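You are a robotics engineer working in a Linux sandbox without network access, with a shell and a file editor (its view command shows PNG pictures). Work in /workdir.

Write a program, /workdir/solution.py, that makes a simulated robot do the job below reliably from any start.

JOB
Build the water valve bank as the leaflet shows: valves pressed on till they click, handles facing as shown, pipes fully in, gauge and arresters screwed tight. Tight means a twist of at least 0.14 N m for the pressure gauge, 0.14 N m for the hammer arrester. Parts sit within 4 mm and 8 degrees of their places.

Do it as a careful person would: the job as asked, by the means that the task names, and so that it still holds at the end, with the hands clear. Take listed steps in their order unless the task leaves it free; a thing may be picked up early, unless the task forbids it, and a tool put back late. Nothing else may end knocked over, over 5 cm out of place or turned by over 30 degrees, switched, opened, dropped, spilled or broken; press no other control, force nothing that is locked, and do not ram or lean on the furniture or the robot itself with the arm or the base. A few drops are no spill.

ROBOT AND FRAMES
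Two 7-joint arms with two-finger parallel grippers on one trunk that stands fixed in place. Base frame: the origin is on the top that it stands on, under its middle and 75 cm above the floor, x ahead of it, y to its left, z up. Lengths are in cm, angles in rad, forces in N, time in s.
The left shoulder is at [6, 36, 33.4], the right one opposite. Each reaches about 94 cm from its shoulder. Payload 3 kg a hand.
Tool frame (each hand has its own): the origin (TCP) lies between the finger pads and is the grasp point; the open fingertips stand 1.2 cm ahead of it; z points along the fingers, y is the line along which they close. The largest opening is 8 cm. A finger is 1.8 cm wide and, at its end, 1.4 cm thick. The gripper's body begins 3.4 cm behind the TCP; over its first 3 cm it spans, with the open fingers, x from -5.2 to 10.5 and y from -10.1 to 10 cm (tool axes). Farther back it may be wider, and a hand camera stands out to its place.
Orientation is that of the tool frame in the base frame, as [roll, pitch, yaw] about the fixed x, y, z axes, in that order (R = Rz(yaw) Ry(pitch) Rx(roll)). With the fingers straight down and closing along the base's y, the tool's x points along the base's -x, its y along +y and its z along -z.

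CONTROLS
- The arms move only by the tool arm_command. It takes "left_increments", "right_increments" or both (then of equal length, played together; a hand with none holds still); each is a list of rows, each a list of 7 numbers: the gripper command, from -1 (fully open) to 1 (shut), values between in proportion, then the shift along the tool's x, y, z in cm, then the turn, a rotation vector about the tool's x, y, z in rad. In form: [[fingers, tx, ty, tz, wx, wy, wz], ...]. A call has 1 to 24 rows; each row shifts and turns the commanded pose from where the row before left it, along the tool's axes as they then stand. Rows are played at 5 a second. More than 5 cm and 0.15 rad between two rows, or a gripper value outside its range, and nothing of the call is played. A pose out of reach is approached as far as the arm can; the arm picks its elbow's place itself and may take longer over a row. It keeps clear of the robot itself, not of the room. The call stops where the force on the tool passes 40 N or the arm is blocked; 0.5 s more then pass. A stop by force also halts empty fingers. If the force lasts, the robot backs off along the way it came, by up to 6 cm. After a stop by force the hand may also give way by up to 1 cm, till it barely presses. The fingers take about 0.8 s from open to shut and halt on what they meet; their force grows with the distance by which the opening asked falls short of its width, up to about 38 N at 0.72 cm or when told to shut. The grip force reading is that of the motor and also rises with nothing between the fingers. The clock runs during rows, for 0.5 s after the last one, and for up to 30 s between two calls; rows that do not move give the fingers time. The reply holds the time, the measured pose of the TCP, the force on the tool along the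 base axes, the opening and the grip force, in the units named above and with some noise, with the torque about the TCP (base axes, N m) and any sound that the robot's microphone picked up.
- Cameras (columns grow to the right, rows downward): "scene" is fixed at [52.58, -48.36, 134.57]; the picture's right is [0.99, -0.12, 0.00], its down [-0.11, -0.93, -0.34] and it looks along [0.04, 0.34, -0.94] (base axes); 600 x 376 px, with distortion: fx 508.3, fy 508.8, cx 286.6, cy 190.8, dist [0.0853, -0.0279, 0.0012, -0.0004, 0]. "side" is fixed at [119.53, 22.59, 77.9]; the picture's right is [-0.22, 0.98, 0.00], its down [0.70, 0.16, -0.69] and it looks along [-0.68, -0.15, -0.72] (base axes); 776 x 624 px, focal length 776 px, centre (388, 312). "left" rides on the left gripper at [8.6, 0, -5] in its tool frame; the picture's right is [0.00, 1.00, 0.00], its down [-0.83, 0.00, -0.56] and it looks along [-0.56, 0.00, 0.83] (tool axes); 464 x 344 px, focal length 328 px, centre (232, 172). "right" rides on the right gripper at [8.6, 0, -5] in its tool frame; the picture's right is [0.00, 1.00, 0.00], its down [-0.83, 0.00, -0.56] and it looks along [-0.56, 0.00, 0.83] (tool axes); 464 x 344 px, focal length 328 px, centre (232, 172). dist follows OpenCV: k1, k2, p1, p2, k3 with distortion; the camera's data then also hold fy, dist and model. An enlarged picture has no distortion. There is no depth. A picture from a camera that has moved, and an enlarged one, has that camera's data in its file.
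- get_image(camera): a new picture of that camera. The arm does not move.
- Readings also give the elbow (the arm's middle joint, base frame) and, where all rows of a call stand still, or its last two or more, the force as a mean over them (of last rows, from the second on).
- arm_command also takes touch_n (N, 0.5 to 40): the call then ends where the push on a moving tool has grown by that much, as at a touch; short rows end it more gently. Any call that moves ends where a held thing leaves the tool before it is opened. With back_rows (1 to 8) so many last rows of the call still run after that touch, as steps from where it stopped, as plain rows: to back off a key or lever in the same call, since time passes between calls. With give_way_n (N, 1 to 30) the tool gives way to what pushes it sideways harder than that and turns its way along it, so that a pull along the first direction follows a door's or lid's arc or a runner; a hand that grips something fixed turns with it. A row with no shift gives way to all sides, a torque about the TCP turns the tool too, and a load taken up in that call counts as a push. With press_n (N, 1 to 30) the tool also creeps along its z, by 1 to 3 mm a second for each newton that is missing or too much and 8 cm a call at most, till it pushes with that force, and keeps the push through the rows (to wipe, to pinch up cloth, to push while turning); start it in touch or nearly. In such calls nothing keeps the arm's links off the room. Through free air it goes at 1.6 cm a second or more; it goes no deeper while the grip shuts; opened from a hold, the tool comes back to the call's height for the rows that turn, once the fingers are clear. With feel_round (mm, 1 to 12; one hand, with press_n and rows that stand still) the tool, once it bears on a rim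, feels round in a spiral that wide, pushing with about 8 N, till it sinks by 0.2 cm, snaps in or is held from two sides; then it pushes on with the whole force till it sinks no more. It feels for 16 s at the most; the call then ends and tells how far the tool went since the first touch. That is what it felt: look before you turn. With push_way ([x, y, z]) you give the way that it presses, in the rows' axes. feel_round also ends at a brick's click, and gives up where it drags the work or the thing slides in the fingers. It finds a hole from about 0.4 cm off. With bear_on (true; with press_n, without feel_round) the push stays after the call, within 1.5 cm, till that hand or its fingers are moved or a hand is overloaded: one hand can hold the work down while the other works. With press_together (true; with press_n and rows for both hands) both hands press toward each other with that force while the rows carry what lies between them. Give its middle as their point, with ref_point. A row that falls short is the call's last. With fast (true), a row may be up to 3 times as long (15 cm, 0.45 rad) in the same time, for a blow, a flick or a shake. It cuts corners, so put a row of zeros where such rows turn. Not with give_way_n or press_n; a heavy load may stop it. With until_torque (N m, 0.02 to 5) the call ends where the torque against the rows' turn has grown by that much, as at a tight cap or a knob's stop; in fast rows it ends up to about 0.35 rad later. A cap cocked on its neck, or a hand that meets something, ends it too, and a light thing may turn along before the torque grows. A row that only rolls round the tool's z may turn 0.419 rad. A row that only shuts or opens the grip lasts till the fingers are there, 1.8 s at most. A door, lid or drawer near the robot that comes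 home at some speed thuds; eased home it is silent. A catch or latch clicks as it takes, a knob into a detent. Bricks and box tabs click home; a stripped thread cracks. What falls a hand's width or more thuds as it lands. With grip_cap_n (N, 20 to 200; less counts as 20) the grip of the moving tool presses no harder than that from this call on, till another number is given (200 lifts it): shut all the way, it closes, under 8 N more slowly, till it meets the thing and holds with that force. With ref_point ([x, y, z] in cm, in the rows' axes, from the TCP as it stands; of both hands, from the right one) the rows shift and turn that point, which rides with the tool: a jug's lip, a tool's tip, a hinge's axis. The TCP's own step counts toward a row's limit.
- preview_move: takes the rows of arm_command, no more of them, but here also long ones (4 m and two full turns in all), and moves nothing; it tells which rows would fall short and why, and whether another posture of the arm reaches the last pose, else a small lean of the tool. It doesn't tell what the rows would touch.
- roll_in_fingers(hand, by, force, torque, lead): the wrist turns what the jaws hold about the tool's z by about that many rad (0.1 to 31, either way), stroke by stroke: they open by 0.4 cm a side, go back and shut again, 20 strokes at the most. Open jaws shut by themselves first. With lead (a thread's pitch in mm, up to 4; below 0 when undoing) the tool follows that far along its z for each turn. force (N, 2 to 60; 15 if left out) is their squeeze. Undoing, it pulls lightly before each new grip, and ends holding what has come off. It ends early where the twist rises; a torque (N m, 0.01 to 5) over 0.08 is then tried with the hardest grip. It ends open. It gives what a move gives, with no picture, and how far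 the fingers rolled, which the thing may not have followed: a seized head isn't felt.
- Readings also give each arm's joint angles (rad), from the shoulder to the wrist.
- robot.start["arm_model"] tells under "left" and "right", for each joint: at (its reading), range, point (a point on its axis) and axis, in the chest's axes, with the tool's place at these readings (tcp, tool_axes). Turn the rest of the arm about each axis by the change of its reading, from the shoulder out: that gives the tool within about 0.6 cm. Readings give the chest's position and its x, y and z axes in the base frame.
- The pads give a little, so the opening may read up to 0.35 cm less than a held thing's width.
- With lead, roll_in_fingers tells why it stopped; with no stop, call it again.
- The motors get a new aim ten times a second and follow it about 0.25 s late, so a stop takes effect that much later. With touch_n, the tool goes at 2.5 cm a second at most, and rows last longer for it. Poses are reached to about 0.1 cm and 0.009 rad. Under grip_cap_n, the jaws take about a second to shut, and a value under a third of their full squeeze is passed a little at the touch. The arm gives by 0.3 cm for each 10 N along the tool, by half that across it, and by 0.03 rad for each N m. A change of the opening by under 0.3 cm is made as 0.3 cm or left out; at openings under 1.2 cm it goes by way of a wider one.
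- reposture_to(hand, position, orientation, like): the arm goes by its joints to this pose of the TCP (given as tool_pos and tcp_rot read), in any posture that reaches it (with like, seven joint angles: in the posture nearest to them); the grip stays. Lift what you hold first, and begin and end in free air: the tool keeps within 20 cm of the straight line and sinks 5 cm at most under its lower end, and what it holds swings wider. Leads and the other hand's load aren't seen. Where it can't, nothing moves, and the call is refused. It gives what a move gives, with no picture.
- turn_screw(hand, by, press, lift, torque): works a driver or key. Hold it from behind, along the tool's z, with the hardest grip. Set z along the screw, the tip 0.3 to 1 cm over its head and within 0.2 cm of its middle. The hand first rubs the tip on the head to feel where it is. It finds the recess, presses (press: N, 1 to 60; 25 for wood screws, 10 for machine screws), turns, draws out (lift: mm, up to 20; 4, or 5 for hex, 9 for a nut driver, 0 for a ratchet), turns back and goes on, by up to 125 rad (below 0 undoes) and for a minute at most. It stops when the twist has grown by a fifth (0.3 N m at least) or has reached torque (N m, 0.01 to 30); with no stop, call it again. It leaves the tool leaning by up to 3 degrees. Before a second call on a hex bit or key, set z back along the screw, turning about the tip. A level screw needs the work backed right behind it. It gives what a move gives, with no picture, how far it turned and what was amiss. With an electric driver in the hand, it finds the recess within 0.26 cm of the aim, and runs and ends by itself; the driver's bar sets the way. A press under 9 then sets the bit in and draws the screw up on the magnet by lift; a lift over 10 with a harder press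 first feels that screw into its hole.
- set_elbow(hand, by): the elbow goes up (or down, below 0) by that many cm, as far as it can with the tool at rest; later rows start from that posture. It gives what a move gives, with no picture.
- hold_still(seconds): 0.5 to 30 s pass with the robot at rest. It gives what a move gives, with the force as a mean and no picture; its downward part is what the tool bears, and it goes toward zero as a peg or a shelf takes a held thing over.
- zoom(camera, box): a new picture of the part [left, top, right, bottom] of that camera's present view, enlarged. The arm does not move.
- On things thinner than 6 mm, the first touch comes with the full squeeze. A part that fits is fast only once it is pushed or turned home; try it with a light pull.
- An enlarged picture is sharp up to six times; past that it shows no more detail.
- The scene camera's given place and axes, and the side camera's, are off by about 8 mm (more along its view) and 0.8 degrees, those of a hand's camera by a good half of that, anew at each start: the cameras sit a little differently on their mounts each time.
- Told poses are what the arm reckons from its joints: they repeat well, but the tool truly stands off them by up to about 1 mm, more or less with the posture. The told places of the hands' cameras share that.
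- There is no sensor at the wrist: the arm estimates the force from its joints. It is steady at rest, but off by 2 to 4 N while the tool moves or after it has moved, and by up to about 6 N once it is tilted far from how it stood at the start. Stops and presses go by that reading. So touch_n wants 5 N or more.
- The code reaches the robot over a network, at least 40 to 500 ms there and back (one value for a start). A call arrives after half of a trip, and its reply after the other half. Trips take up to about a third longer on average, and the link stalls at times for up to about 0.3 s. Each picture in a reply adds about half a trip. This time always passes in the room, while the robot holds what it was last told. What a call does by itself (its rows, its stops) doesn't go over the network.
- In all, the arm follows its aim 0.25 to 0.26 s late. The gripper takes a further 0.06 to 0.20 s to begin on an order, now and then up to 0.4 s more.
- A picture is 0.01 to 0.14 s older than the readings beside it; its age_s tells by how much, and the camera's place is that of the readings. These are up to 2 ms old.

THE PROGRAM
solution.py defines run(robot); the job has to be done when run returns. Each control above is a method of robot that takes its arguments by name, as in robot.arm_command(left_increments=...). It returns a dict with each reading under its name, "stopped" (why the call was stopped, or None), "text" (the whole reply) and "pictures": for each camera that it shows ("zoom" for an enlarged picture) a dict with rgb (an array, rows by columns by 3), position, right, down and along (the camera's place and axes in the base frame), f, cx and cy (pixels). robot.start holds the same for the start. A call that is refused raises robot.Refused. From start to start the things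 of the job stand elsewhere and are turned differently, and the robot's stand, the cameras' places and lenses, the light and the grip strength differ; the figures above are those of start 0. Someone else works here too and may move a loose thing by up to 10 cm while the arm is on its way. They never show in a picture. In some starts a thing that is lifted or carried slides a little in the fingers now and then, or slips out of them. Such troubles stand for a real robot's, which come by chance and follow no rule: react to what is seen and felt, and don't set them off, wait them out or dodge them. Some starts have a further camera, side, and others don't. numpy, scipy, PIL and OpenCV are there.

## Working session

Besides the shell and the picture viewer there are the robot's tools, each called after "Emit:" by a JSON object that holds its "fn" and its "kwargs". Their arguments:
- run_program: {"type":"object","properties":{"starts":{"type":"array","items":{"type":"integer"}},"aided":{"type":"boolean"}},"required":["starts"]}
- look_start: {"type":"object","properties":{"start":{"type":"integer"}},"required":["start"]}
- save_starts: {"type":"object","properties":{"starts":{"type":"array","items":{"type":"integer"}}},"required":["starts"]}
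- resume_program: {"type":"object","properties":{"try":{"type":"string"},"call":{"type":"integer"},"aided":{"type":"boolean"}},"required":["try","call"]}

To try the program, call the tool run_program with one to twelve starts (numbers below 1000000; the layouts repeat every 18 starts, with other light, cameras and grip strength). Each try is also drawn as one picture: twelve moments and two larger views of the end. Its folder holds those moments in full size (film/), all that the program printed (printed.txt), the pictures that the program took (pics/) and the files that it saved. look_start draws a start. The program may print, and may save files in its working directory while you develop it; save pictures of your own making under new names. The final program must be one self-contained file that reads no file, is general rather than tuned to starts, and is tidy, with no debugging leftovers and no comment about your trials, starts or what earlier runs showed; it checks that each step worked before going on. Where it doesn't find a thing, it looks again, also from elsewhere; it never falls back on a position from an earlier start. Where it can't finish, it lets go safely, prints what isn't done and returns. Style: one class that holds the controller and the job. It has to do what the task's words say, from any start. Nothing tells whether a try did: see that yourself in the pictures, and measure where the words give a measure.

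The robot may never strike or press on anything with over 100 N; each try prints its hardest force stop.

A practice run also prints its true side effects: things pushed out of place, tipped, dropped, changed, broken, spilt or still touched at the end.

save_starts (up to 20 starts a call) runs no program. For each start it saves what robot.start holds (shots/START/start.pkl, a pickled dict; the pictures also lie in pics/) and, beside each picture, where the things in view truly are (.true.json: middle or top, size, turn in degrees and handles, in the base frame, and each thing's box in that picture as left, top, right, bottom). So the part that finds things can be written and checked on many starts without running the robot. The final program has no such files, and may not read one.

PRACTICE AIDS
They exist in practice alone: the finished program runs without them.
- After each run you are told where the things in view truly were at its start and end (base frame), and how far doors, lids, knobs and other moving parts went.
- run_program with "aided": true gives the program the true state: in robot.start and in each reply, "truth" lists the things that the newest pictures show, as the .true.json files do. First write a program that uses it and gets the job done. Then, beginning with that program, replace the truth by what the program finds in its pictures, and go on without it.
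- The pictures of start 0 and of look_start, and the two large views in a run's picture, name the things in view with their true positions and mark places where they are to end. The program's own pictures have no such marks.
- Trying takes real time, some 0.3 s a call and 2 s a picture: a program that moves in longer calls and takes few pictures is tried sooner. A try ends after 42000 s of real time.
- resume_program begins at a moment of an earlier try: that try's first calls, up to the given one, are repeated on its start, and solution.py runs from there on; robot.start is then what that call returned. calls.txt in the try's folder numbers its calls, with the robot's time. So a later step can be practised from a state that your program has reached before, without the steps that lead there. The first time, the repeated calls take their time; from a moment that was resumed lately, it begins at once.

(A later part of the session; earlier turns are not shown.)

View /workdir/tmp/m.png

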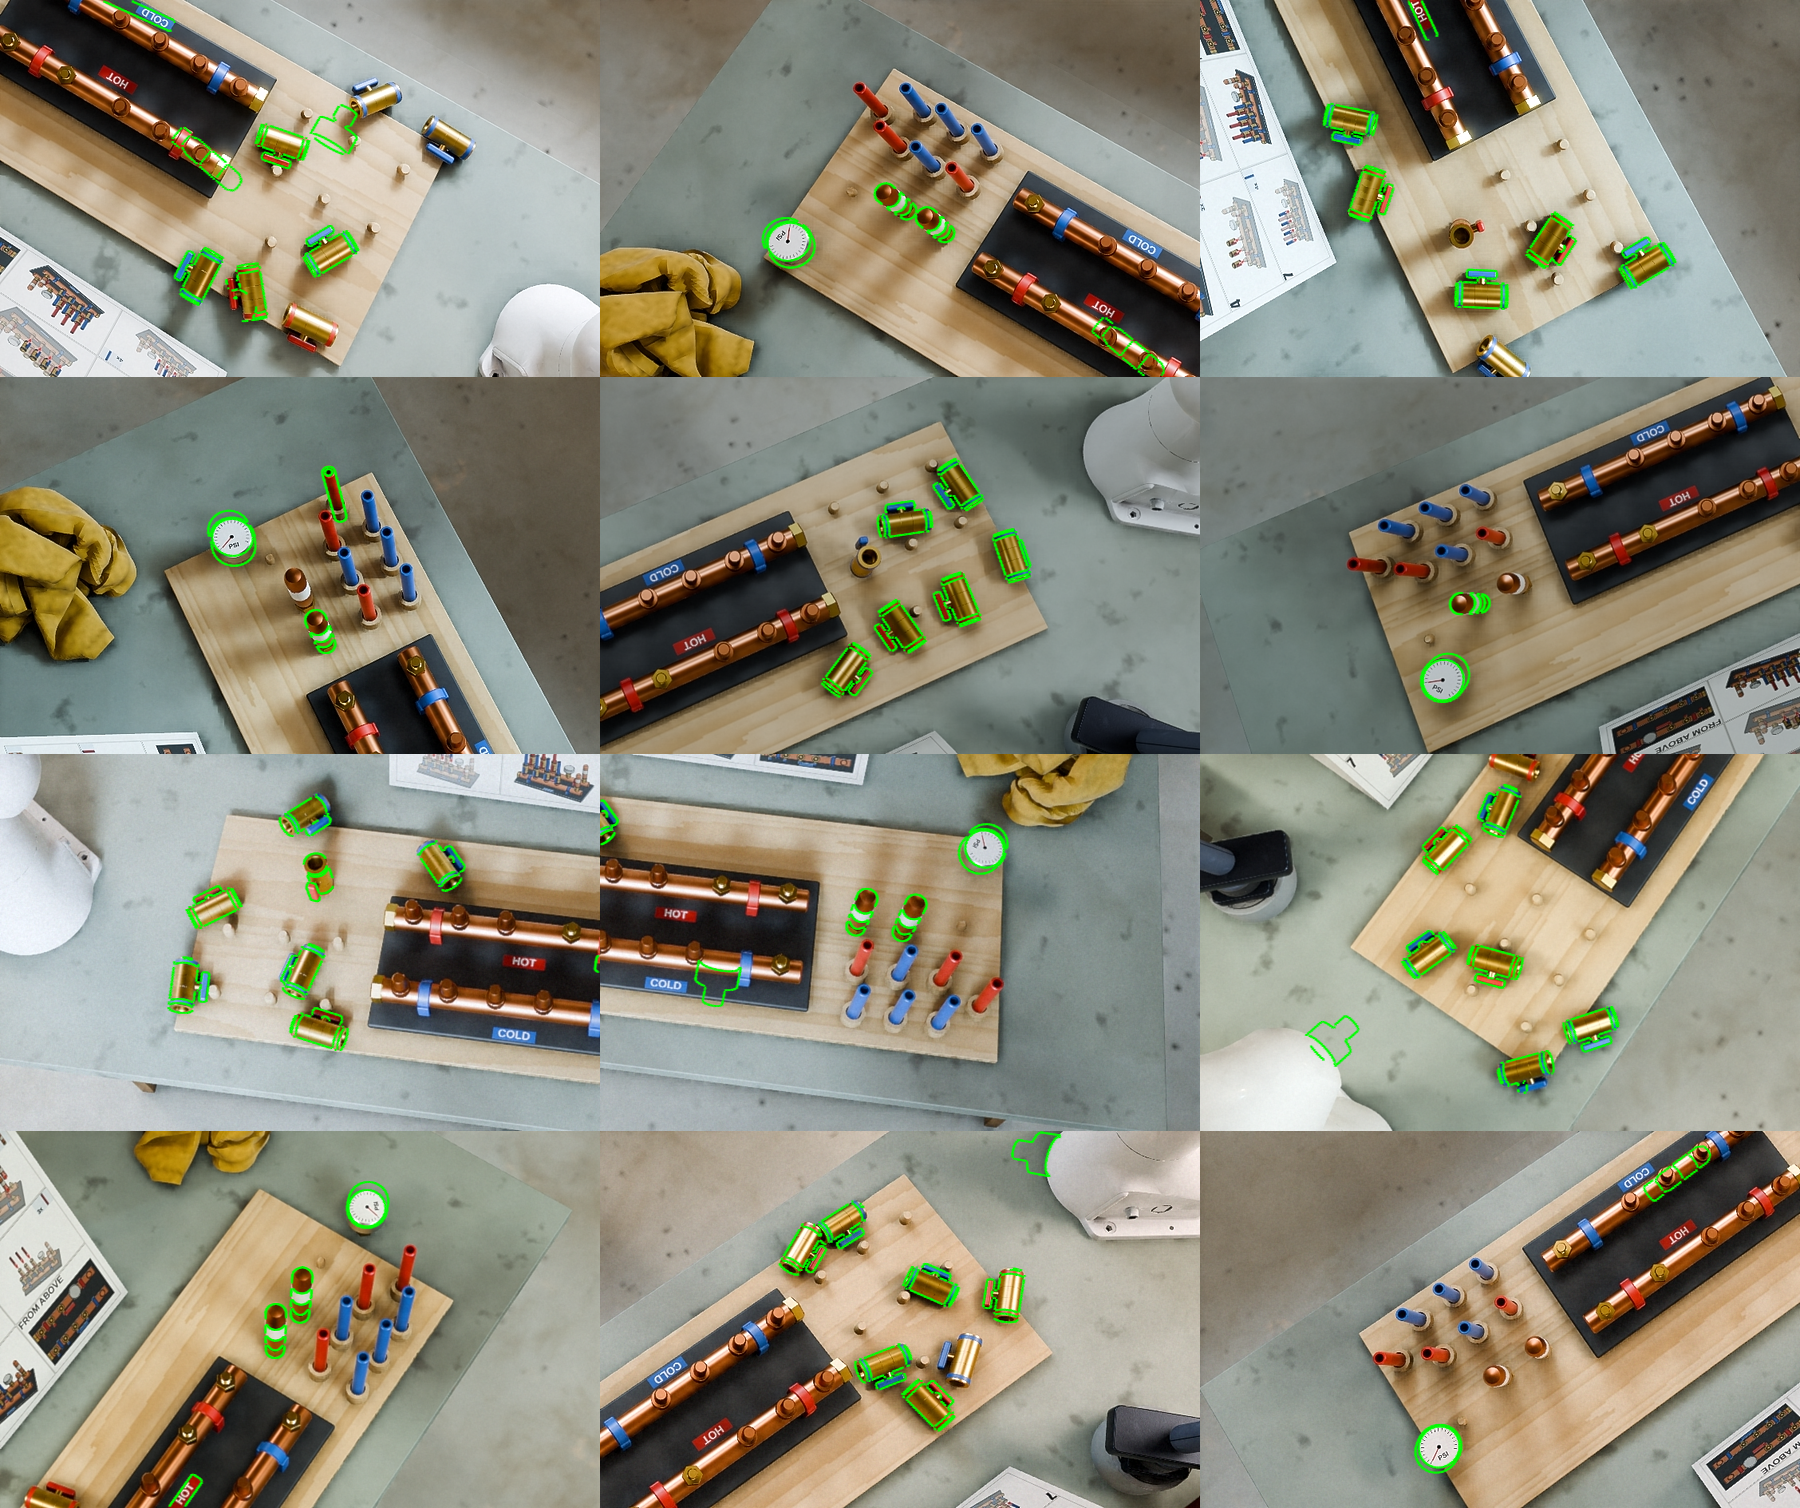

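```bash
cd /workdir && wc -l src/*.py dev/*.py && cat src/00_head.py src/10_geometry.py src/20_models.py
```

```text
   16 src/00_head.py
  180 src/10_geometry.py
   95 src/20_models.py
  241 src/30_vision.py
  121 src/35_search.py
  100 src/40_arm.py
  166 src/50_control.py
   71 dev/base.py
   52 dev/dimfit.py
   15 dev/e1.py
   19 dev/e2.py
   21 dev/e3.py
   24 dev/e4.py
   19 dev/e5.py
   12 dev/e6.py
   37 dev/e7.py
   41 dev/g1.py
   27 dev/log.py
   17 dev/truth.py
   22 dev/vis.py
 1296 total
"""Builds the water valve bank with two arms, in the order of its leaflet.

Everything is found by matching shape models to the pictures. The hand cameras are calibrated on
the manifold, lying parts are stood up by passing them from hand to hand, and every joint is
checked by feel and by sight before the next one is begun. Lengths are in cm, angles in rad.
"""
import itertools
import math
from collections import namedtuple
from types import SimpleNamespace

import cv2
import numpy as np
from scipy.spatial import ConvexHull
from scipy.spatial.transform import Rotation

# ---------------------------------------------------------------- poses

X, Y, Z = np.eye(3)


def unit(v):
    v = np.asarray(v, float)
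    return v / max(np.linalg.norm(v), 1e-12)


def rot(vector):
    return cv2.Rodrigues(np.array(vector, float))[0]


def rotvec(matrix):
    return Rotation.from_matrix(matrix[..., :3, :3]).as_rotvec()


def frame(place=(0, 0, 0), axes=None):
    pose = np.eye(4)
    pose[:3, 3] = place
    if axes is not None:
        pose[:3, :3] = axes
    return pose


def turned(vector):
    return frame(axes=rot(vector))


def raised(pose, height):
    return frame(height * Z) @ pose


def backed(pose, distance):
    return pose @ frame(-distance * Z)


def inverse(pose):
    return frame(-pose[:3, 3] @ pose[:3, :3], pose[:3, :3].T)


def apply(pose, points):
    """The points carried by one pose, or by each of a stack of poses."""
    shift = pose[:3, 3] if pose.ndim == 2 else pose[:, None, :3, 3]
    return np.asarray(points, float) @ np.swapaxes(pose[..., :3, :3], -1, -2) + shift


def nudged(pose, step):
    """The pose after a small shift and turn along its own axes."""
    return pose @ frame(step[:3], rot(step[3:]))


def axes_from(z, x):
    z = unit(z)
    x = unit(x - z * (z @ x))
    return np.column_stack([x, np.cross(z, x), z])


def heading(angle):
    return np.array([math.cos(angle), math.sin(angle), 0.0])


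def angle_between(a, b):
    return math.acos(float(np.clip(unit(a) @ unit(b), -1, 1)))


def gap(a, b):
    """Distance and angle between two poses."""
    return np.linalg.norm(a[:3, 3] - b[:3, 3]), np.linalg.norm(rotvec(a[:3, :3].T @ b[:3, :3]))


def between(a, b, share):
    turn = rotvec(a[:3, :3].T @ b[:3, :3])
    return frame(a[:3, 3] + share * (b[:3, 3] - a[:3, 3]), a[:3, :3] @ rot(share * turn))


def around(count):
    return np.arange(count) * 2 * math.pi / count


# ---------------------------------------------------------------- shapes, made of convex solids

NOTHING, BLUE, RED, DARK, WHITE, BRASS, COPPER, WOOD, PLAIN = range(9)
Solid = namedtuple("Solid", "tone corners normals offsets middle radius")
Skin = namedtuple("Skin", "points normals tones")


def body(shape, pose=None, **more):
    return SimpleNamespace(shape=shape, pose=np.eye(4) if pose is None else pose, **more)


def without(things, *left_out):
    return [thing for thing in things if not any(thing is other for other in left_out)]


def solid(tone, points):
    hull = ConvexHull(points)
    planes = np.unique(hull.equations.round(5), axis=0)
    corners = np.asarray(points, float)[hull.vertices]
    middle = (corners.min(0) + corners.max(0)) / 2
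    return Solid(tone, corners, planes[:, :3], -planes[:, 3], middle,
                 np.linalg.norm(corners - middle, axis=1).max())


def moved(shape, pose):
    return [solid(piece.tone, apply(pose, piece.corners)) for piece in shape]


def block(tone, xs, ys, zs, bevel=0.0):
    low, high = np.array([xs, ys, zs], float).T
    signs = np.array(list(itertools.product((-1, 1), repeat=3)))
    insets = bevel * np.array([[0, 1, 1], [1, 0, 1], [1, 1, 0], [.3, .3, 1], [.3, 1, .3], [1, .3, .3]])
    return solid(tone, np.vstack([(low + high) / 2 + signs * ((high - low) / 2 - i) for i in insets]))


def loft(*levels):
    """A plain solid through rectangles, each given as (z, xs, ys)."""
    return solid(PLAIN, [(x, y, z) for z, xs, ys in levels for x in xs for y in ys])


def lathe(tone, profile, at=(0, 0, 0), axis=Z, sides=24, phase=0.0):
    """A convex solid of revolution; the profile lists (height, radius)."""
    angles = phase + around(sides)
    grow = 1.0 if sides == 6 else 2 / (1 + math.cos(math.pi / sides))
    points = np.vstack([np.column_stack([r * grow * np.cos(angles), r * grow * np.sin(angles),
                                         np.full(sides, h)]) for h, r in profile])
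    return solid(tone, apply(frame(at, axes_from(axis, Y if abs(axis[0]) > 0.9 else X)), points))


def rod(tone, low, high, radius, **where):
    return lathe(tone, [(low, radius), (high, radius)], **where)


def capsule(radius, *centres):
    ways = [unit(way) for way in itertools.product((-1, 0, 1), repeat=3) if any(way)]
    return solid(PLAIN, [centre + radius * way for centre in centres for way in ways])


def corners_of(shape):
    return np.vstack([piece.corners for piece in shape])


def outside(piece, points):
    """How far at least each point is from the solid; negative inside it."""
    return (points @ piece.normals.T - piece.offsets).max(-1)


def skin(shape, spacing):
    """Evenly spread points on the outer surface of a shape."""
    found = []
    for piece in shape:
        hull = ConvexHull(piece.corners)
        points, normals = [], []
        for triangle, plane in zip(piece.corners[hull.simplices], hull.equations):
            count = math.ceil(np.linalg.norm(triangle - np.roll(triangle, 1, 0), axis=1).max() / spacing)
            i, j = np.triu_indices(count + 1)
            points.append(np.column_stack([i, j - i, count - j]) @ triangle / count)
            normals.append(np.tile(plane[:3], (len(i), 1)))
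        points, normals = np.vstack(points), np.vstack(normals)
        keep = np.unique(np.round(points / spacing + normals), axis=0, return_index=True)[1]
        for other in without(shape, piece):
            keep = keep[outside(other, points[keep] + 0.01 * normals[keep]) > 0]
        found.append((points[keep], normals[keep], np.full(len(keep), piece.tone)))
    return Skin(*map(np.concatenate, zip(*found)))


def clearance(points, bodies, enough):
    """The least distance from the points to the bodies, as far as it is under `enough`."""
    least = enough
    for thing in bodies:
        local, corners = apply(inverse(thing.pose), points), corners_of(thing.shape)
        local = local[((local > corners.min(0) - least) & (local < corners.max(0) + least)).all(1)]
        for piece in thing.shape if len(local) else ():
            near = local[((local - piece.middle) ** 2).sum(1) < (piece.radius + max(least, 0)) ** 2]
            if len(near):
                least = min(least, outside(piece, near).min())
    return least


# ---------------------------------------------------------------- the kit
# The manifold's frame: x along the bars toward the end studs, y from COLD to HOT, z up from the table.

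BOARD_TOP, PLATE_TOP, SEAT_HEIGHT = 0.9, 2.17, 6.5
BARS = {RED: 4.65, BLUE: -4.65}
PORTS = {RED: (-13.55, -8.03, -2.5), BLUE: (-13.55, -8.03, -2.5, 3.02)}
GAUGE_STUD, END_STUD = 5.25, 13.3


def manifold_shape():
    shape = [block(DARK, (-17.25, 17.25), (-8.5, 8.5), (BOARD_TOP, PLATE_TOP), 0.2)]
    for tone, y in BARS.items():
        bar = dict(at=(0, y, 4.25), axis=X)
        shape += [block(tone, (-2.55, 2.55), (y - 3.68, y - 2.2), (2.0, PLATE_TOP + 0.02)),
                  rod(COPPER, -15.8, 15.76, 1.38, **bar), rod(BRASS, -16.92, -15.8, 1.68, sides=6, **bar)]
        for x in (-10.79, 9.27):
            shape += [block(tone, (x - 0.72, x + 0.72), (y - 1.92, y + 1.92), (1.8, 4.53), 0.15),
                      rod(tone, x - 0.67, x + 0.67, 1.5, **bar)]
        for x in PORTS[tone]:
            shape += [rod(COPPER, 4.25, SEAT_HEIGHT, 1.14, at=(x, y, 0)),
                      lathe(COPPER, [(SEAT_HEIGHT, 0.74), (8.33, 0.74), (8.68, 0.6)], at=(x, y, 0))]
        for x in (END_STUD, GAUGE_STUD) if tone == RED else (END_STUD,):
            shape += [rod(BRASS, 5.1, SEAT_HEIGHT, 1.18, at=(x, y, 0), sides=6, phase=math.pi / 6),
                      rod(BRASS, SEAT_HEIGHT, 7.68, 0.54, at=(x, y, 0))]
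    return shape


def board_shape():
    pegs = [*itertools.product((-22.5, -29.25, -36.05), (-6.72, 1.32)), (-26.2, 9.05),
            (35.1, 4.8), (22.3, 3.45), (27.9, 3.45)]
    collars = [*itertools.product((22.5, 27.5, 32.5), (-8.25, -2.87)), (37.2, -5.6)]
    return ([block(WOOD, (-40, 40), (-11.5, 17.4), (0, 0.9))]
            + [rod(WOOD, 0.9, 2.55, 0.68, at=(x, y, 0), sides=12) for x, y in pegs]
            + [rod(WOOD, 0.9, 2.9, 1.4, at=(x, y, 0), sides=12) for x, y in collars])


def valve_shape(tone):
    return [rod(BRASS, 0, 6, 1.38), rod(tone, 0.18, 0.69, 1.41), rod(tone, 5.31, 5.82, 1.41),
            rod(BRASS, 1.2, 2.0, 0.48, at=3 * Z, axis=X, sides=12),
            block(tone, (1.94, 2.8), (-0.53, 0.53), (1.22, 4.78), 0.22)]


def pipe_shape(tone):
    return [rod(tone, 0, 10, 0.75), rod(DARK, -0.01, 10.01, 0.44, sides=16)]


def gauge_shape():
    return [rod(WHITE, 4.7, 4.8, 2.3, sides=32), rod(PLAIN, 2.5, 4.75, 2.5, sides=32),
            rod(PLAIN, 1.6, 2.5, 0.7), rod(PLAIN, 0, 1.6, 1.17)]


def arrester_shape():
    return [rod(WHITE, 4.49, 7.02, 1.22), rod(PLAIN, 0, 1.32, 1.14),
            lathe(COPPER, [(1.32, 0.8), (2.46, 1.2), (8.8, 1.2), (9.5, 0.8), (9.65, 0.4)])]


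def resting(shape, *turns):
    """The pose in which the shape, turned in that order, rests on the level z = 0."""
    pose = np.eye(4)
    for turn in turns:
        pose = turned(turn) @ pose
    return raised(pose, -apply(pose, corners_of(shape))[:, 2].min())


def pattern(name, shape, anchors, rests, **more):
    """What it takes to find a shape in a picture.

    `anchors` numbers the solids whose tone gives it away; `rests` lists the poses it may rest in,
    each with the number of headings to try.
    """
    size = np.ptp(corners_of(shape), axis=0).max()
    return SimpleNamespace(name=name, shape=shape, skin=skin(shape, max(0.45, size / 35)), rests=rests,
                           key=shape[anchors[0]].tone, anchors=[shape[k].middle for k in anchors], **more)


def part(name, shape, anchors, rests, **more):
    high = corners_of(shape).max(0)
    return pattern(name, shape, anchors, [(resting(shape, *turns), count) for turns, count in rests],
                   length=high[2], middle=high[2] / 2 * Z, core=np.linspace(0.15, 0.85, 6)[:, None] * high[2] * Z, **more)


QUARTER = math.pi / 2
COLOUR_NAMES = {RED: "red", BLUE: "blue"}
VALVES = {tone: part(f"{colour} valve", valve_shape(tone), (4, 1), [((), 18), ((QUARTER * X, 0.3 * Y), 24)])
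          for tone, colour in COLOUR_NAMES.items()}
PIPES = {tone: part(f"{colour} pipe", pipe_shape(tone), (0,), [((), 1), ((QUARTER * X,), 48)])
         for tone, colour in COLOUR_NAMES.items()}
GAUGE = part("gauge", gauge_shape(), (0,), [((), 1), ((1.15 * X,), 18)])
ARRESTER = part("arrester", arrester_shape(), (0,), [((), 1), ((QUARTER * X,), 36)])
BOARD = board_shape()
MANIFOLD = pattern("manifold", manifold_shape(), (1,), [(np.eye(4), 90)])
LEAFLET = [loft((0, (-21.5, 21.5), (0, 17)), (26, (-21.5, 21.5), (14.8, 17)), (28, (-20, 20), (16, 16.5)))]
TABLE = [block(PLAIN, (-60, 140), (-110, 110), (-5, 0))]
```

```bash
cd /workdir && cat src/30_vision.py src/35_search.py
```

```text
# ---------------------------------------------------------------- pictures

TINTS = {BLUE: ((-168, -158, -135, -125), (0.23, 0.4)), RED: ((-14, -5, 12, 19), (0.18, 0.36)),
         COPPER: ((13, 19, 29, 34), (0.25, 0.45)), BRASS: ((30, 35, 50, 58), (0.5, 0.68))}
TRUST = {BLUE: 1.0, RED: 1.0, WHITE: 0.8, DARK: 0.5, BRASS: 0.4, COPPER: 0.4}


def view_of(picture, mount, screens=()):
    """A picture with its camera.

    `mount` corrects the told place of the camera in all its pictures, `station` in this one alone.
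    `screens` are bodies that may hide things.
    """
    rgb = np.asarray(picture["rgb"], np.float32)
    told = frame(picture["position"], axes_from(picture["along"], np.array(picture["right"], float)))
    return SimpleNamespace(rgb=rgb, size=np.array(rgb.shape[1::-1]), f=float(picture["f"]), told=told,
                           centre=np.array([picture["cx"], picture["cy"]]) - 0.5,
                           mount=mount, station=body([]), screens=list(screens))


def camera_pose(view):
    return view.told @ view.mount.pose @ view.station.pose


def project(view, points):
    local = apply(inverse(camera_pose(view)), points)
    return view.centre + view.f * local[..., :2] / np.maximum(local[..., 2:], 0.1)


def rays_of(view, pixels):
    """The camera's place, and the way from it through each pixel."""
    pose, flat = camera_pose(view), (np.asarray(pixels, float) - view.centre) / view.f
    return pose[:3, 3], np.concatenate([flat, np.ones_like(flat[..., :1])], -1) @ pose[:3, :3].T


def in_picture(view, pixels, border=0):
    return ((pixels >= border) & (pixels <= view.size - 1 - border)).all(-1)


def sampled(image, pixels):
    where = np.asarray(pixels, np.float32)
    return cv2.remap(image, where[..., 0], where[..., 1], cv2.INTER_LINEAR, borderMode=cv2.BORDER_REPLICATE)


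def scale_at(view, point):
    """Pixels per cm."""
    return view.f / max(apply(inverse(camera_pose(view)), point)[2], 1.0)


def ramp(value, low, high):
    return np.clip((value - low) / (high - low), 0, 1)


def likeness(rgb, tone):
    """How much each colour looks like the tone, from 0 to about 1."""
    r, g, b = rgb[..., 0], rgb[..., 1], rgb[..., 2]
    top, least = np.maximum(np.maximum(r, g), b), np.minimum(np.minimum(r, g), b)
    vivid = (top - least) / (top + 12)
    if tone == DARK:
        return ramp(top, 125, 85) * ramp(np.abs(r - b), 34, 20)
    if tone == WHITE:
        greenish = np.maximum(g - (r + b) / 2, 0)
        return ramp(vivid, 0.26, 0.15) * (0.45 * ramp(top, 80, 130) + 0.75 * ramp(least - 4 * greenish, 120, 200))
    hue = np.degrees(np.arctan2(1.732 * (g - b), 2 * r - g - b))
    hues, vividness = TINTS[tone]
    if tone == BRASS:
        vivid = vivid + 0.03 * (hue - 37)
    return np.interp(hue, hues, (0, 1, 1, 0)).astype(np.float32) * ramp(vivid, *vividness)


def cast(view, bodies, pixels):
    """Depth, body number and tone that each pixel would show."""
    eye, rays = rays_of(view, np.reshape(pixels, (-1, 2)))
    lengths = np.linalg.norm(rays, axis=1)
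    axis = unit((rays / lengths[:, None]).mean(0))
    spread = math.acos(min((rays @ axis / lengths).min(), 1))
    depth = np.full(len(rays), np.inf)
    owner, tone = np.full(len(rays), -1), np.zeros(len(rays), int)
    for number, thing in enumerate(bodies):
        start, centre, ways = apply(inverse(thing.pose), eye), axis @ thing.pose[:3, :3], rays @ thing.pose[:3, :3]
        for piece in thing.shape:
            toward = piece.middle - start
            distance = math.sqrt(toward @ toward)
            cone = math.asin(piece.radius / distance) if distance > piece.radius else math.pi
            if cone + spread < math.pi and centre @ toward < distance * math.cos(cone + spread):
                continue
            near = np.flatnonzero(ways @ toward >= distance * math.cos(cone) * lengths)
            slope = (piece.normals @ ways[near].T).astype(np.float32)
            slope[slope == 0] = 1e-9
            steps = (piece.offsets - piece.normals @ start).astype(np.float32)[:, None] / slope
            enter = np.where(slope < 0, steps, -np.inf).max(0)
            hit = (enter < np.where(slope > 0, steps, np.inf).min(0)) & (enter > 0) & (enter < depth[near])
            near = near[hit]
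            depth[near], owner[near], tone[near] = enter[hit], number, piece.tone
    return depth, owner, tone


def pixel_grid(view, thing, count):
    """About that many pixels, spread over the thing's part of the picture."""
    corners = project(view, apply(thing.pose, corners_of(thing.shape)))
    low, high = np.maximum(corners.min(0) - 4, 1), np.minimum(corners.max(0) + 4, view.size - 2)
    if (high - low).min() < 6:
        return None
    stride = max(math.sqrt((high - low).prod() / count), 1.0)
    return np.stack(np.meshgrid(*(np.arange(a, b, stride) for a, b in zip(low, high))), -1)


Edges = namedtuple("Edges", "points normals inner outer")


def expected_edges(view, thing, others):
    """Points on the visible borders between the thing's tones, and along its outline."""
    grid = pixel_grid(view, thing, 9000 if len(thing.shape) > 10 else 1500)
    if grid is None:
        return None
    bodies = [thing, *others, *view.screens]

    def labels(pixels):
        depth, owner, tone = cast(view, bodies, pixels)
        return (owner * 16 + tone).reshape(pixels.shape[:-1]), depth.reshape(pixels.shape[:-1])

    label = labels(grid)[0]
    own = (label >= 0) & (label < 16)
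    pairs = [(np.s_[:, :-1], np.s_[:, 1:]), (np.s_[:-1], np.s_[1:])]
    cuts = [(label[p] != label[q]) & (own[p] | own[q]) for p, q in pairs]
    a, b, first = (np.concatenate([source[pair[end]][cut] for pair, cut in zip(pairs, cuts)])
                   for source, end in ((grid, 0), (grid, 1), (label, 0)))
    if len(a) < 8:
        return None
    for _ in range(5):
        half = (a + b) / 2
        same = (labels(half)[0] == first)[:, None]
        a, b = np.where(same, half, a), np.where(same, b, half)
    (label_a, label_b), (depth_a, depth_b) = labels(np.stack([a, b]))
    swap = depth_b < depth_a
    inner, outer = np.where(swap, label_b, label_a), np.where(swap, label_a, label_b)
    spots = (a + b) / 2
    circle = np.column_stack([np.cos(around(12)), np.sin(around(12))])
    nearby = labels(spots[:, None] + 1.3 * circle)[0]
    inside = nearby == inner[:, None]
    normals = -(inside @ circle)
    keep = ((inner >= 0) & (inner < 16) & (np.abs(inside.sum(1) - 6) <= 1)
            & (inside | (nearby == outer[:, None])).all(1) & (np.linalg.norm(normals, axis=1) > 3))
    if keep.sum() < 6:
        return None
    eye, rays = rays_of(view, spots[keep])
    points = apply(inverse(thing.pose), eye + rays * np.minimum(depth_a, depth_b)[keep, None])
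    return Edges(points, normals[keep] / np.linalg.norm(normals[keep], axis=1)[:, None],
                 inner[keep], np.where(outer[keep] < 0, NOTHING, outer[keep] % 16))


def measured_edges(view, thing, edges, span):
    """Where each expected edge is found along its normal, in pixels, and how clear it is."""
    spots = project(view, apply(thing.pose, edges.points))
    side = 3
    offsets = np.arange(-span - side - 1, span + side + 2)
    colours = sampled(view.rgb, spots[:, None] + offsets[:, None] * edges.normals[:, None])
    leaning, trust = np.zeros(colours.shape[:2]), np.zeros(len(spots))
    for tone, worth in TRUST.items():
        for tones, sign in ((edges.inner, 1), (edges.outer, -1)):
            rows = (tones == tone) & (edges.inner != edges.outer)
            if rows.any():
                leaning[rows] += sign * worth * likeness(colours[rows], tone)
                trust[rows] += worth
    total = np.cumsum(leaning, 1)
    drop = (2 * total[:, side:-side] - total[:, :-2 * side] - total[:, 2 * side:]) / side
    places = offsets[side:-side] + 0.5
    best = np.argmax(drop * np.exp(-0.35 * (places / span) ** 2), 1)
    rows = np.arange(len(spots))
    clear = drop[rows, best] / np.maximum(trust, 0.1)
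    window = colours[rows[:, None], best[:, None] + 1 + np.arange(2 * side)]
    contrast = window[:, 0] - window[:, -1]
    share = np.einsum("nkc,nc->nk", window - window[:, -1:], contrast) / ((contrast ** 2).sum(1)[:, None] + 1)
    found = places[best] + np.clip(np.clip(share, 0, 1).sum(1) - side, -1.5, 1.5)
    usable = in_picture(view, spots + found[:, None] * edges.normals, side)
    return found, np.minimum(trust, 1) * usable, ramp(clear, 0.25, 0.6)


def slopes(view, thing, edges):
    """Pixel motion along the edge normals for a nudge of the thing and for a nudge of the camera."""
    relative = inverse(camera_pose(view)) @ thing.pose
    local = apply(relative, edges.points)
    along = np.column_stack([edges.normals, -(edges.normals * local[:, :2]).sum(1) / local[:, 2]])
    along *= view.f / local[:, 2:]
    in_thing = along @ relative[:3, :3]
    return np.hstack([in_thing, np.cross(edges.points, in_thing)]), -np.hstack([along, np.cross(local, along)])


def freedom(thing, shift, turn, axes=None, pivot=(0, 0, 0)):
    """Lets a fit move a body or camera from where it is: by about so much along and about the axes.

    The axes are the thing's own unless given; the turns are about the pivot, in its own frame.
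    """
    to_axes = np.eye(3) if axes is None else axes[:3, :3].T @ thing.pose[:3, :3]
    motion = np.block([[to_axes, -to_axes @ np.cross(pivot, -np.eye(3))], [np.zeros((3, 3)), to_axes]])
    motion /= np.concatenate([np.broadcast_to(shift, 3), np.broadcast_to(turn, 3)])[:, None]
    return thing, thing.pose.copy(), motion.T @ motion


def fit(thing, views, others, free, spans=(0.8, 0.4, 0.2, 0.12)):
    """Moves whatever is free till the thing's edges lie on those in the pictures.

    Edges are sought within each of the spans in turn. Returns the share of them found in place.
    """
    slots = {id(item): np.s_[6 * k:6 * k + 6] for k, (item, _, _) in enumerate(free)}
    size, matched = 6 * len(free), 0.0
    for span in spans:
        sightings = [(view, edges) for view in views if (edges := expected_edges(view, thing, others))]
        if not sightings:
            return 0.0
        for _ in range(2):
            equations = []
            for view, edges in sightings:
                scale = scale_at(view, apply(thing.pose, edges.points.mean(0)))
                reach = int(np.clip(span * scale, 2, 40))
                found, trust, clear = measured_edges(view, thing, edges, reach)
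                rows = np.zeros((len(found), size))
                by_thing, by_camera = slopes(view, thing, edges)
                for item, slope in ((thing, by_thing), (view.mount, by_camera), (view.station, by_camera)):
                    if id(item) in slots:
                        rows[:, slots[id(item)]] = slope
                noise = 0.4 + 0.012 * scale + 0.12 * reach
                weights = trust * clear * min(1.0, 60 / max(trust @ clear, 1))
                equations.append((rows / noise, found / noise, weights, trust, clear > 0.3,
                                  np.full(len(found), (1.0 + 0.05 * scale) / noise)))
            rows, misses, weights, trust, seen, limits = map(np.concatenate, zip(*equations))
            prior, pull = np.zeros((size, size)), np.zeros(size)
            for item, pose, information in free:
                back, slot = inverse(item.pose) @ pose, slots[id(item)]
                prior[slot, slot] = information
                pull[slot] = information @ np.concatenate([back[:3, 3], rotvec(back)])
            robust = weights
            for _ in range(5):
                step = np.linalg.solve(prior + (rows.T * robust) @ rows, pull + (rows.T * robust) @ misses)
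                robust = weights / (1 + ((misses - rows @ step) / 1.5) ** 2)
            for item, _, _ in free:
                item.pose = nudged(item.pose, step[slots[id(item)]])
            matched = trust @ (seen & (np.abs(misses - rows @ step) < limits)) / max(trust.sum(), 10)
    return matched


def key_pixels(view, kind, spacing):
    """Pixels that show the kind's key tone, about `spacing` apart."""
    likely = cv2.GaussianBlur(likeness(view.rgb, kind.key), (0, 0), 0.7)
    peaks = cv2.dilate(likely, np.ones((spacing, spacing)))[::spacing, ::spacing]
    return np.argwhere(peaks > (0.65 if kind.key == WHITE else 0.5))[:, ::-1] * float(spacing)


def on_level(view, pixels, heights):
    eye, rays = rays_of(view, pixels)
    return eye + rays * ((heights - eye[2]) / np.minimum(rays[:, 2], -1e-3))[:, None]


def guesses(view, kind, pixels, levels, blur):
    """Resting poses that put an anchor of the kind on one of the pixels, with their scores, best first.

    A pose scores where the faces it turns to the camera show their tones, and loses where the key
    tone goes on past its outline. `levels` is the height of the ground under each pixel.
    """
    points, normals, tones = kind.skin
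    shuffled = np.random.default_rng(0).permutation(len(points))
    groups = [(tone, TRUST[tone], shuffled[tones[shuffled] == tone][:90]) for tone in TRUST if tone in tones]
    maps = {tone: cv2.GaussianBlur(likeness(view.rgb, tone), (0, 0), blur) for tone, _, _ in groups}
    rim = shuffled[tones[shuffled] == kind.key]
    eye, total, found = camera_pose(view)[:3, 3], sum(worth for _, worth, _ in groups), []

    def shown(tone, places, weights):
        spots = project(view, places)
        values = np.where(in_picture(view, spots), sampled(maps[tone], spots), 0.3)
        return (values * weights).sum(1) / (weights.sum(1) + 0.5)

    for (rest, count), anchor in itertools.product(kind.rests, kind.anchors):
        spots = on_level(view, pixels, levels + apply(rest, anchor)[2])
        toward = (eye - spots) / np.linalg.norm(eye - spots, axis=1)[:, None]
        for angle in around(count):
            axes = rot(angle * Z) @ rest[:3, :3]
            offsets, ways = (points - anchor) @ axes.T, normals @ axes.T
            score = np.zeros(len(spots))
            for tone, worth, chosen in groups:
                chosen = chosen[(ways[chosen] @ toward.T).max(1) > 0.2]
                if len(chosen):
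                    score += worth / total * shown(tone, spots[:, None] + offsets[chosen],
                                                   np.maximum(toward @ ways[chosen].T, 0))
            edge = rim[np.abs(ways[rim] @ toward.T).min(1) < 0.4][:40]
            if len(edge):
                score -= 0.6 * shown(kind.key, spots[:, None] + offsets[edge] + 0.6 * ways[edge],
                                     np.abs(toward @ ways[edge].T) < 0.4)
            found += [(score[k], frame(spots[k] - axes @ anchor, axes))
                      for k in np.argsort(-score)[:25] if score[k] > 0.1]
    return sorted(found, key=lambda guess: -guess[0])


def ground_under(bank, points):
    """Height of the table, the board or the manifold's plate below each point."""
    local, heights = apply(inverse(bank.pose), points) * (1, 1, 0), np.zeros(len(points))
    for piece, top in ((BOARD[0], BOARD_TOP), (MANIFOLD.shape[0], PLATE_TOP)):
        heights[outside(piece, local + piece.middle[2] * Z) < 0] = top
    return heights


def middle_of(thing):
    return apply(thing.pose, thing.kind.middle)


def upright(thing):
    return abs(thing.pose[2, 2]) > 0.9


def settle(thing, views, others, spans=(0.8, 0.4, 0.2, 0.12), height=0.25):
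    """Fits a resting part to the views; it may be off sideways much more than in height or tilt."""
    tilt = 0.03 if upright(thing) else 0.25
    free = freedom(thing, (1.5, 1.5, height), (tilt, tilt, 0.4), np.eye(4), thing.kind.middle)
    return fit(thing, views, others, [free], spans)


def parts_in(view, kind, bank, known, tries):
    """Parts of the kind that the view shows and that are not yet known, the surest first."""
    centre = on_level(view, view.size[None] / 2, np.zeros(1))[0]
    scale = min(scale_at(view, centre), 25)
    pixels = key_pixels(view, kind, max(2, round(0.45 * scale)))
    if len(pixels):
        _, owner, tone = cast(view, view.screens + known, pixels)
        spots = on_level(view, pixels, np.full(len(pixels), 2.0))
        inside = (np.abs(apply(inverse(bank.pose), spots)[:, :2] - (0, 8)) < (60, 30)).all(1)
        keep = inside & (tone != kind.key) & ~np.isin(owner, range(len(view.screens)))
        pixels, spots = pixels[keep], spots[keep]
    if not len(pixels):
        return []
    tried, found = [], []
    for score, pose in guesses(view, kind, pixels, ground_under(bank, spots), max(0.7, 0.15 * scale)):
        ends = apply(pose, [kind.middle, *kind.anchors[:1]])
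        if any(np.abs(ends - other).max() < 1.3 and abs(pose[:3, 2] @ axis) > 0.9 for other, axis in tried):
            continue
        if score < 0.25 or len(tried) == tries:
            break
        if clearance(apply(pose, kind.core), known, 0) < -0.4:
            continue
        tried.append((ends, pose[:3, 2]))
        thing = body(kind.shape, pose, kind=kind, score=score)
        thing.match = settle(thing, [view], known)
        found.append(thing)
    return sorted(found, key=lambda thing: -thing.match - thing.score)


def leaflet_in(view, bank):
    """The leaflet, sought behind the board as the outline with the whitest inside; and how clear it is."""
    along, up = np.linspace(-20, 20, 21), np.linspace(1, 30, 16)
    rim = [(x, height, 0, way) for x in along for height, way in ((0, 1), (31, -1))]
    rim = np.array(rim + [(side * 21.3, height, -side, 0) for height in up for side in (-1, 1)])
    sheet = np.array([X, (0, 0.5, 0.866)])
    white = cv2.GaussianBlur(likeness(view.rgb, WHITE), (0, 0), 1.0)
    best = (0.0, None)
    for angle, y in itertools.product(np.arange(-0.6, 0.6, 0.03), np.arange(18, 36, 0.6)):
        poses = np.array([bank.pose @ frame((x, y, 0), rot(angle * Z)) for x in np.arange(-16, 16, 0.8)])
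        inner, outer = (project(view, apply(poses, (rim[:, :2] + step * rim[:, 2:]) @ sheet)) for step in (0.6, -0.6))
        seen = in_picture(view, inner) & in_picture(view, outer)
        contrast = np.clip(sampled(white, inner) - sampled(white, outer), -0.1, 0.4) * np.minimum(sampled(white, inner), 1)
        scores = (contrast * seen).sum(1) / (seen.sum(1) + 15)
        best = max(best, (scores.max(), poses[scores.argmax()]), key=lambda guess: guess[0])
    return best
```

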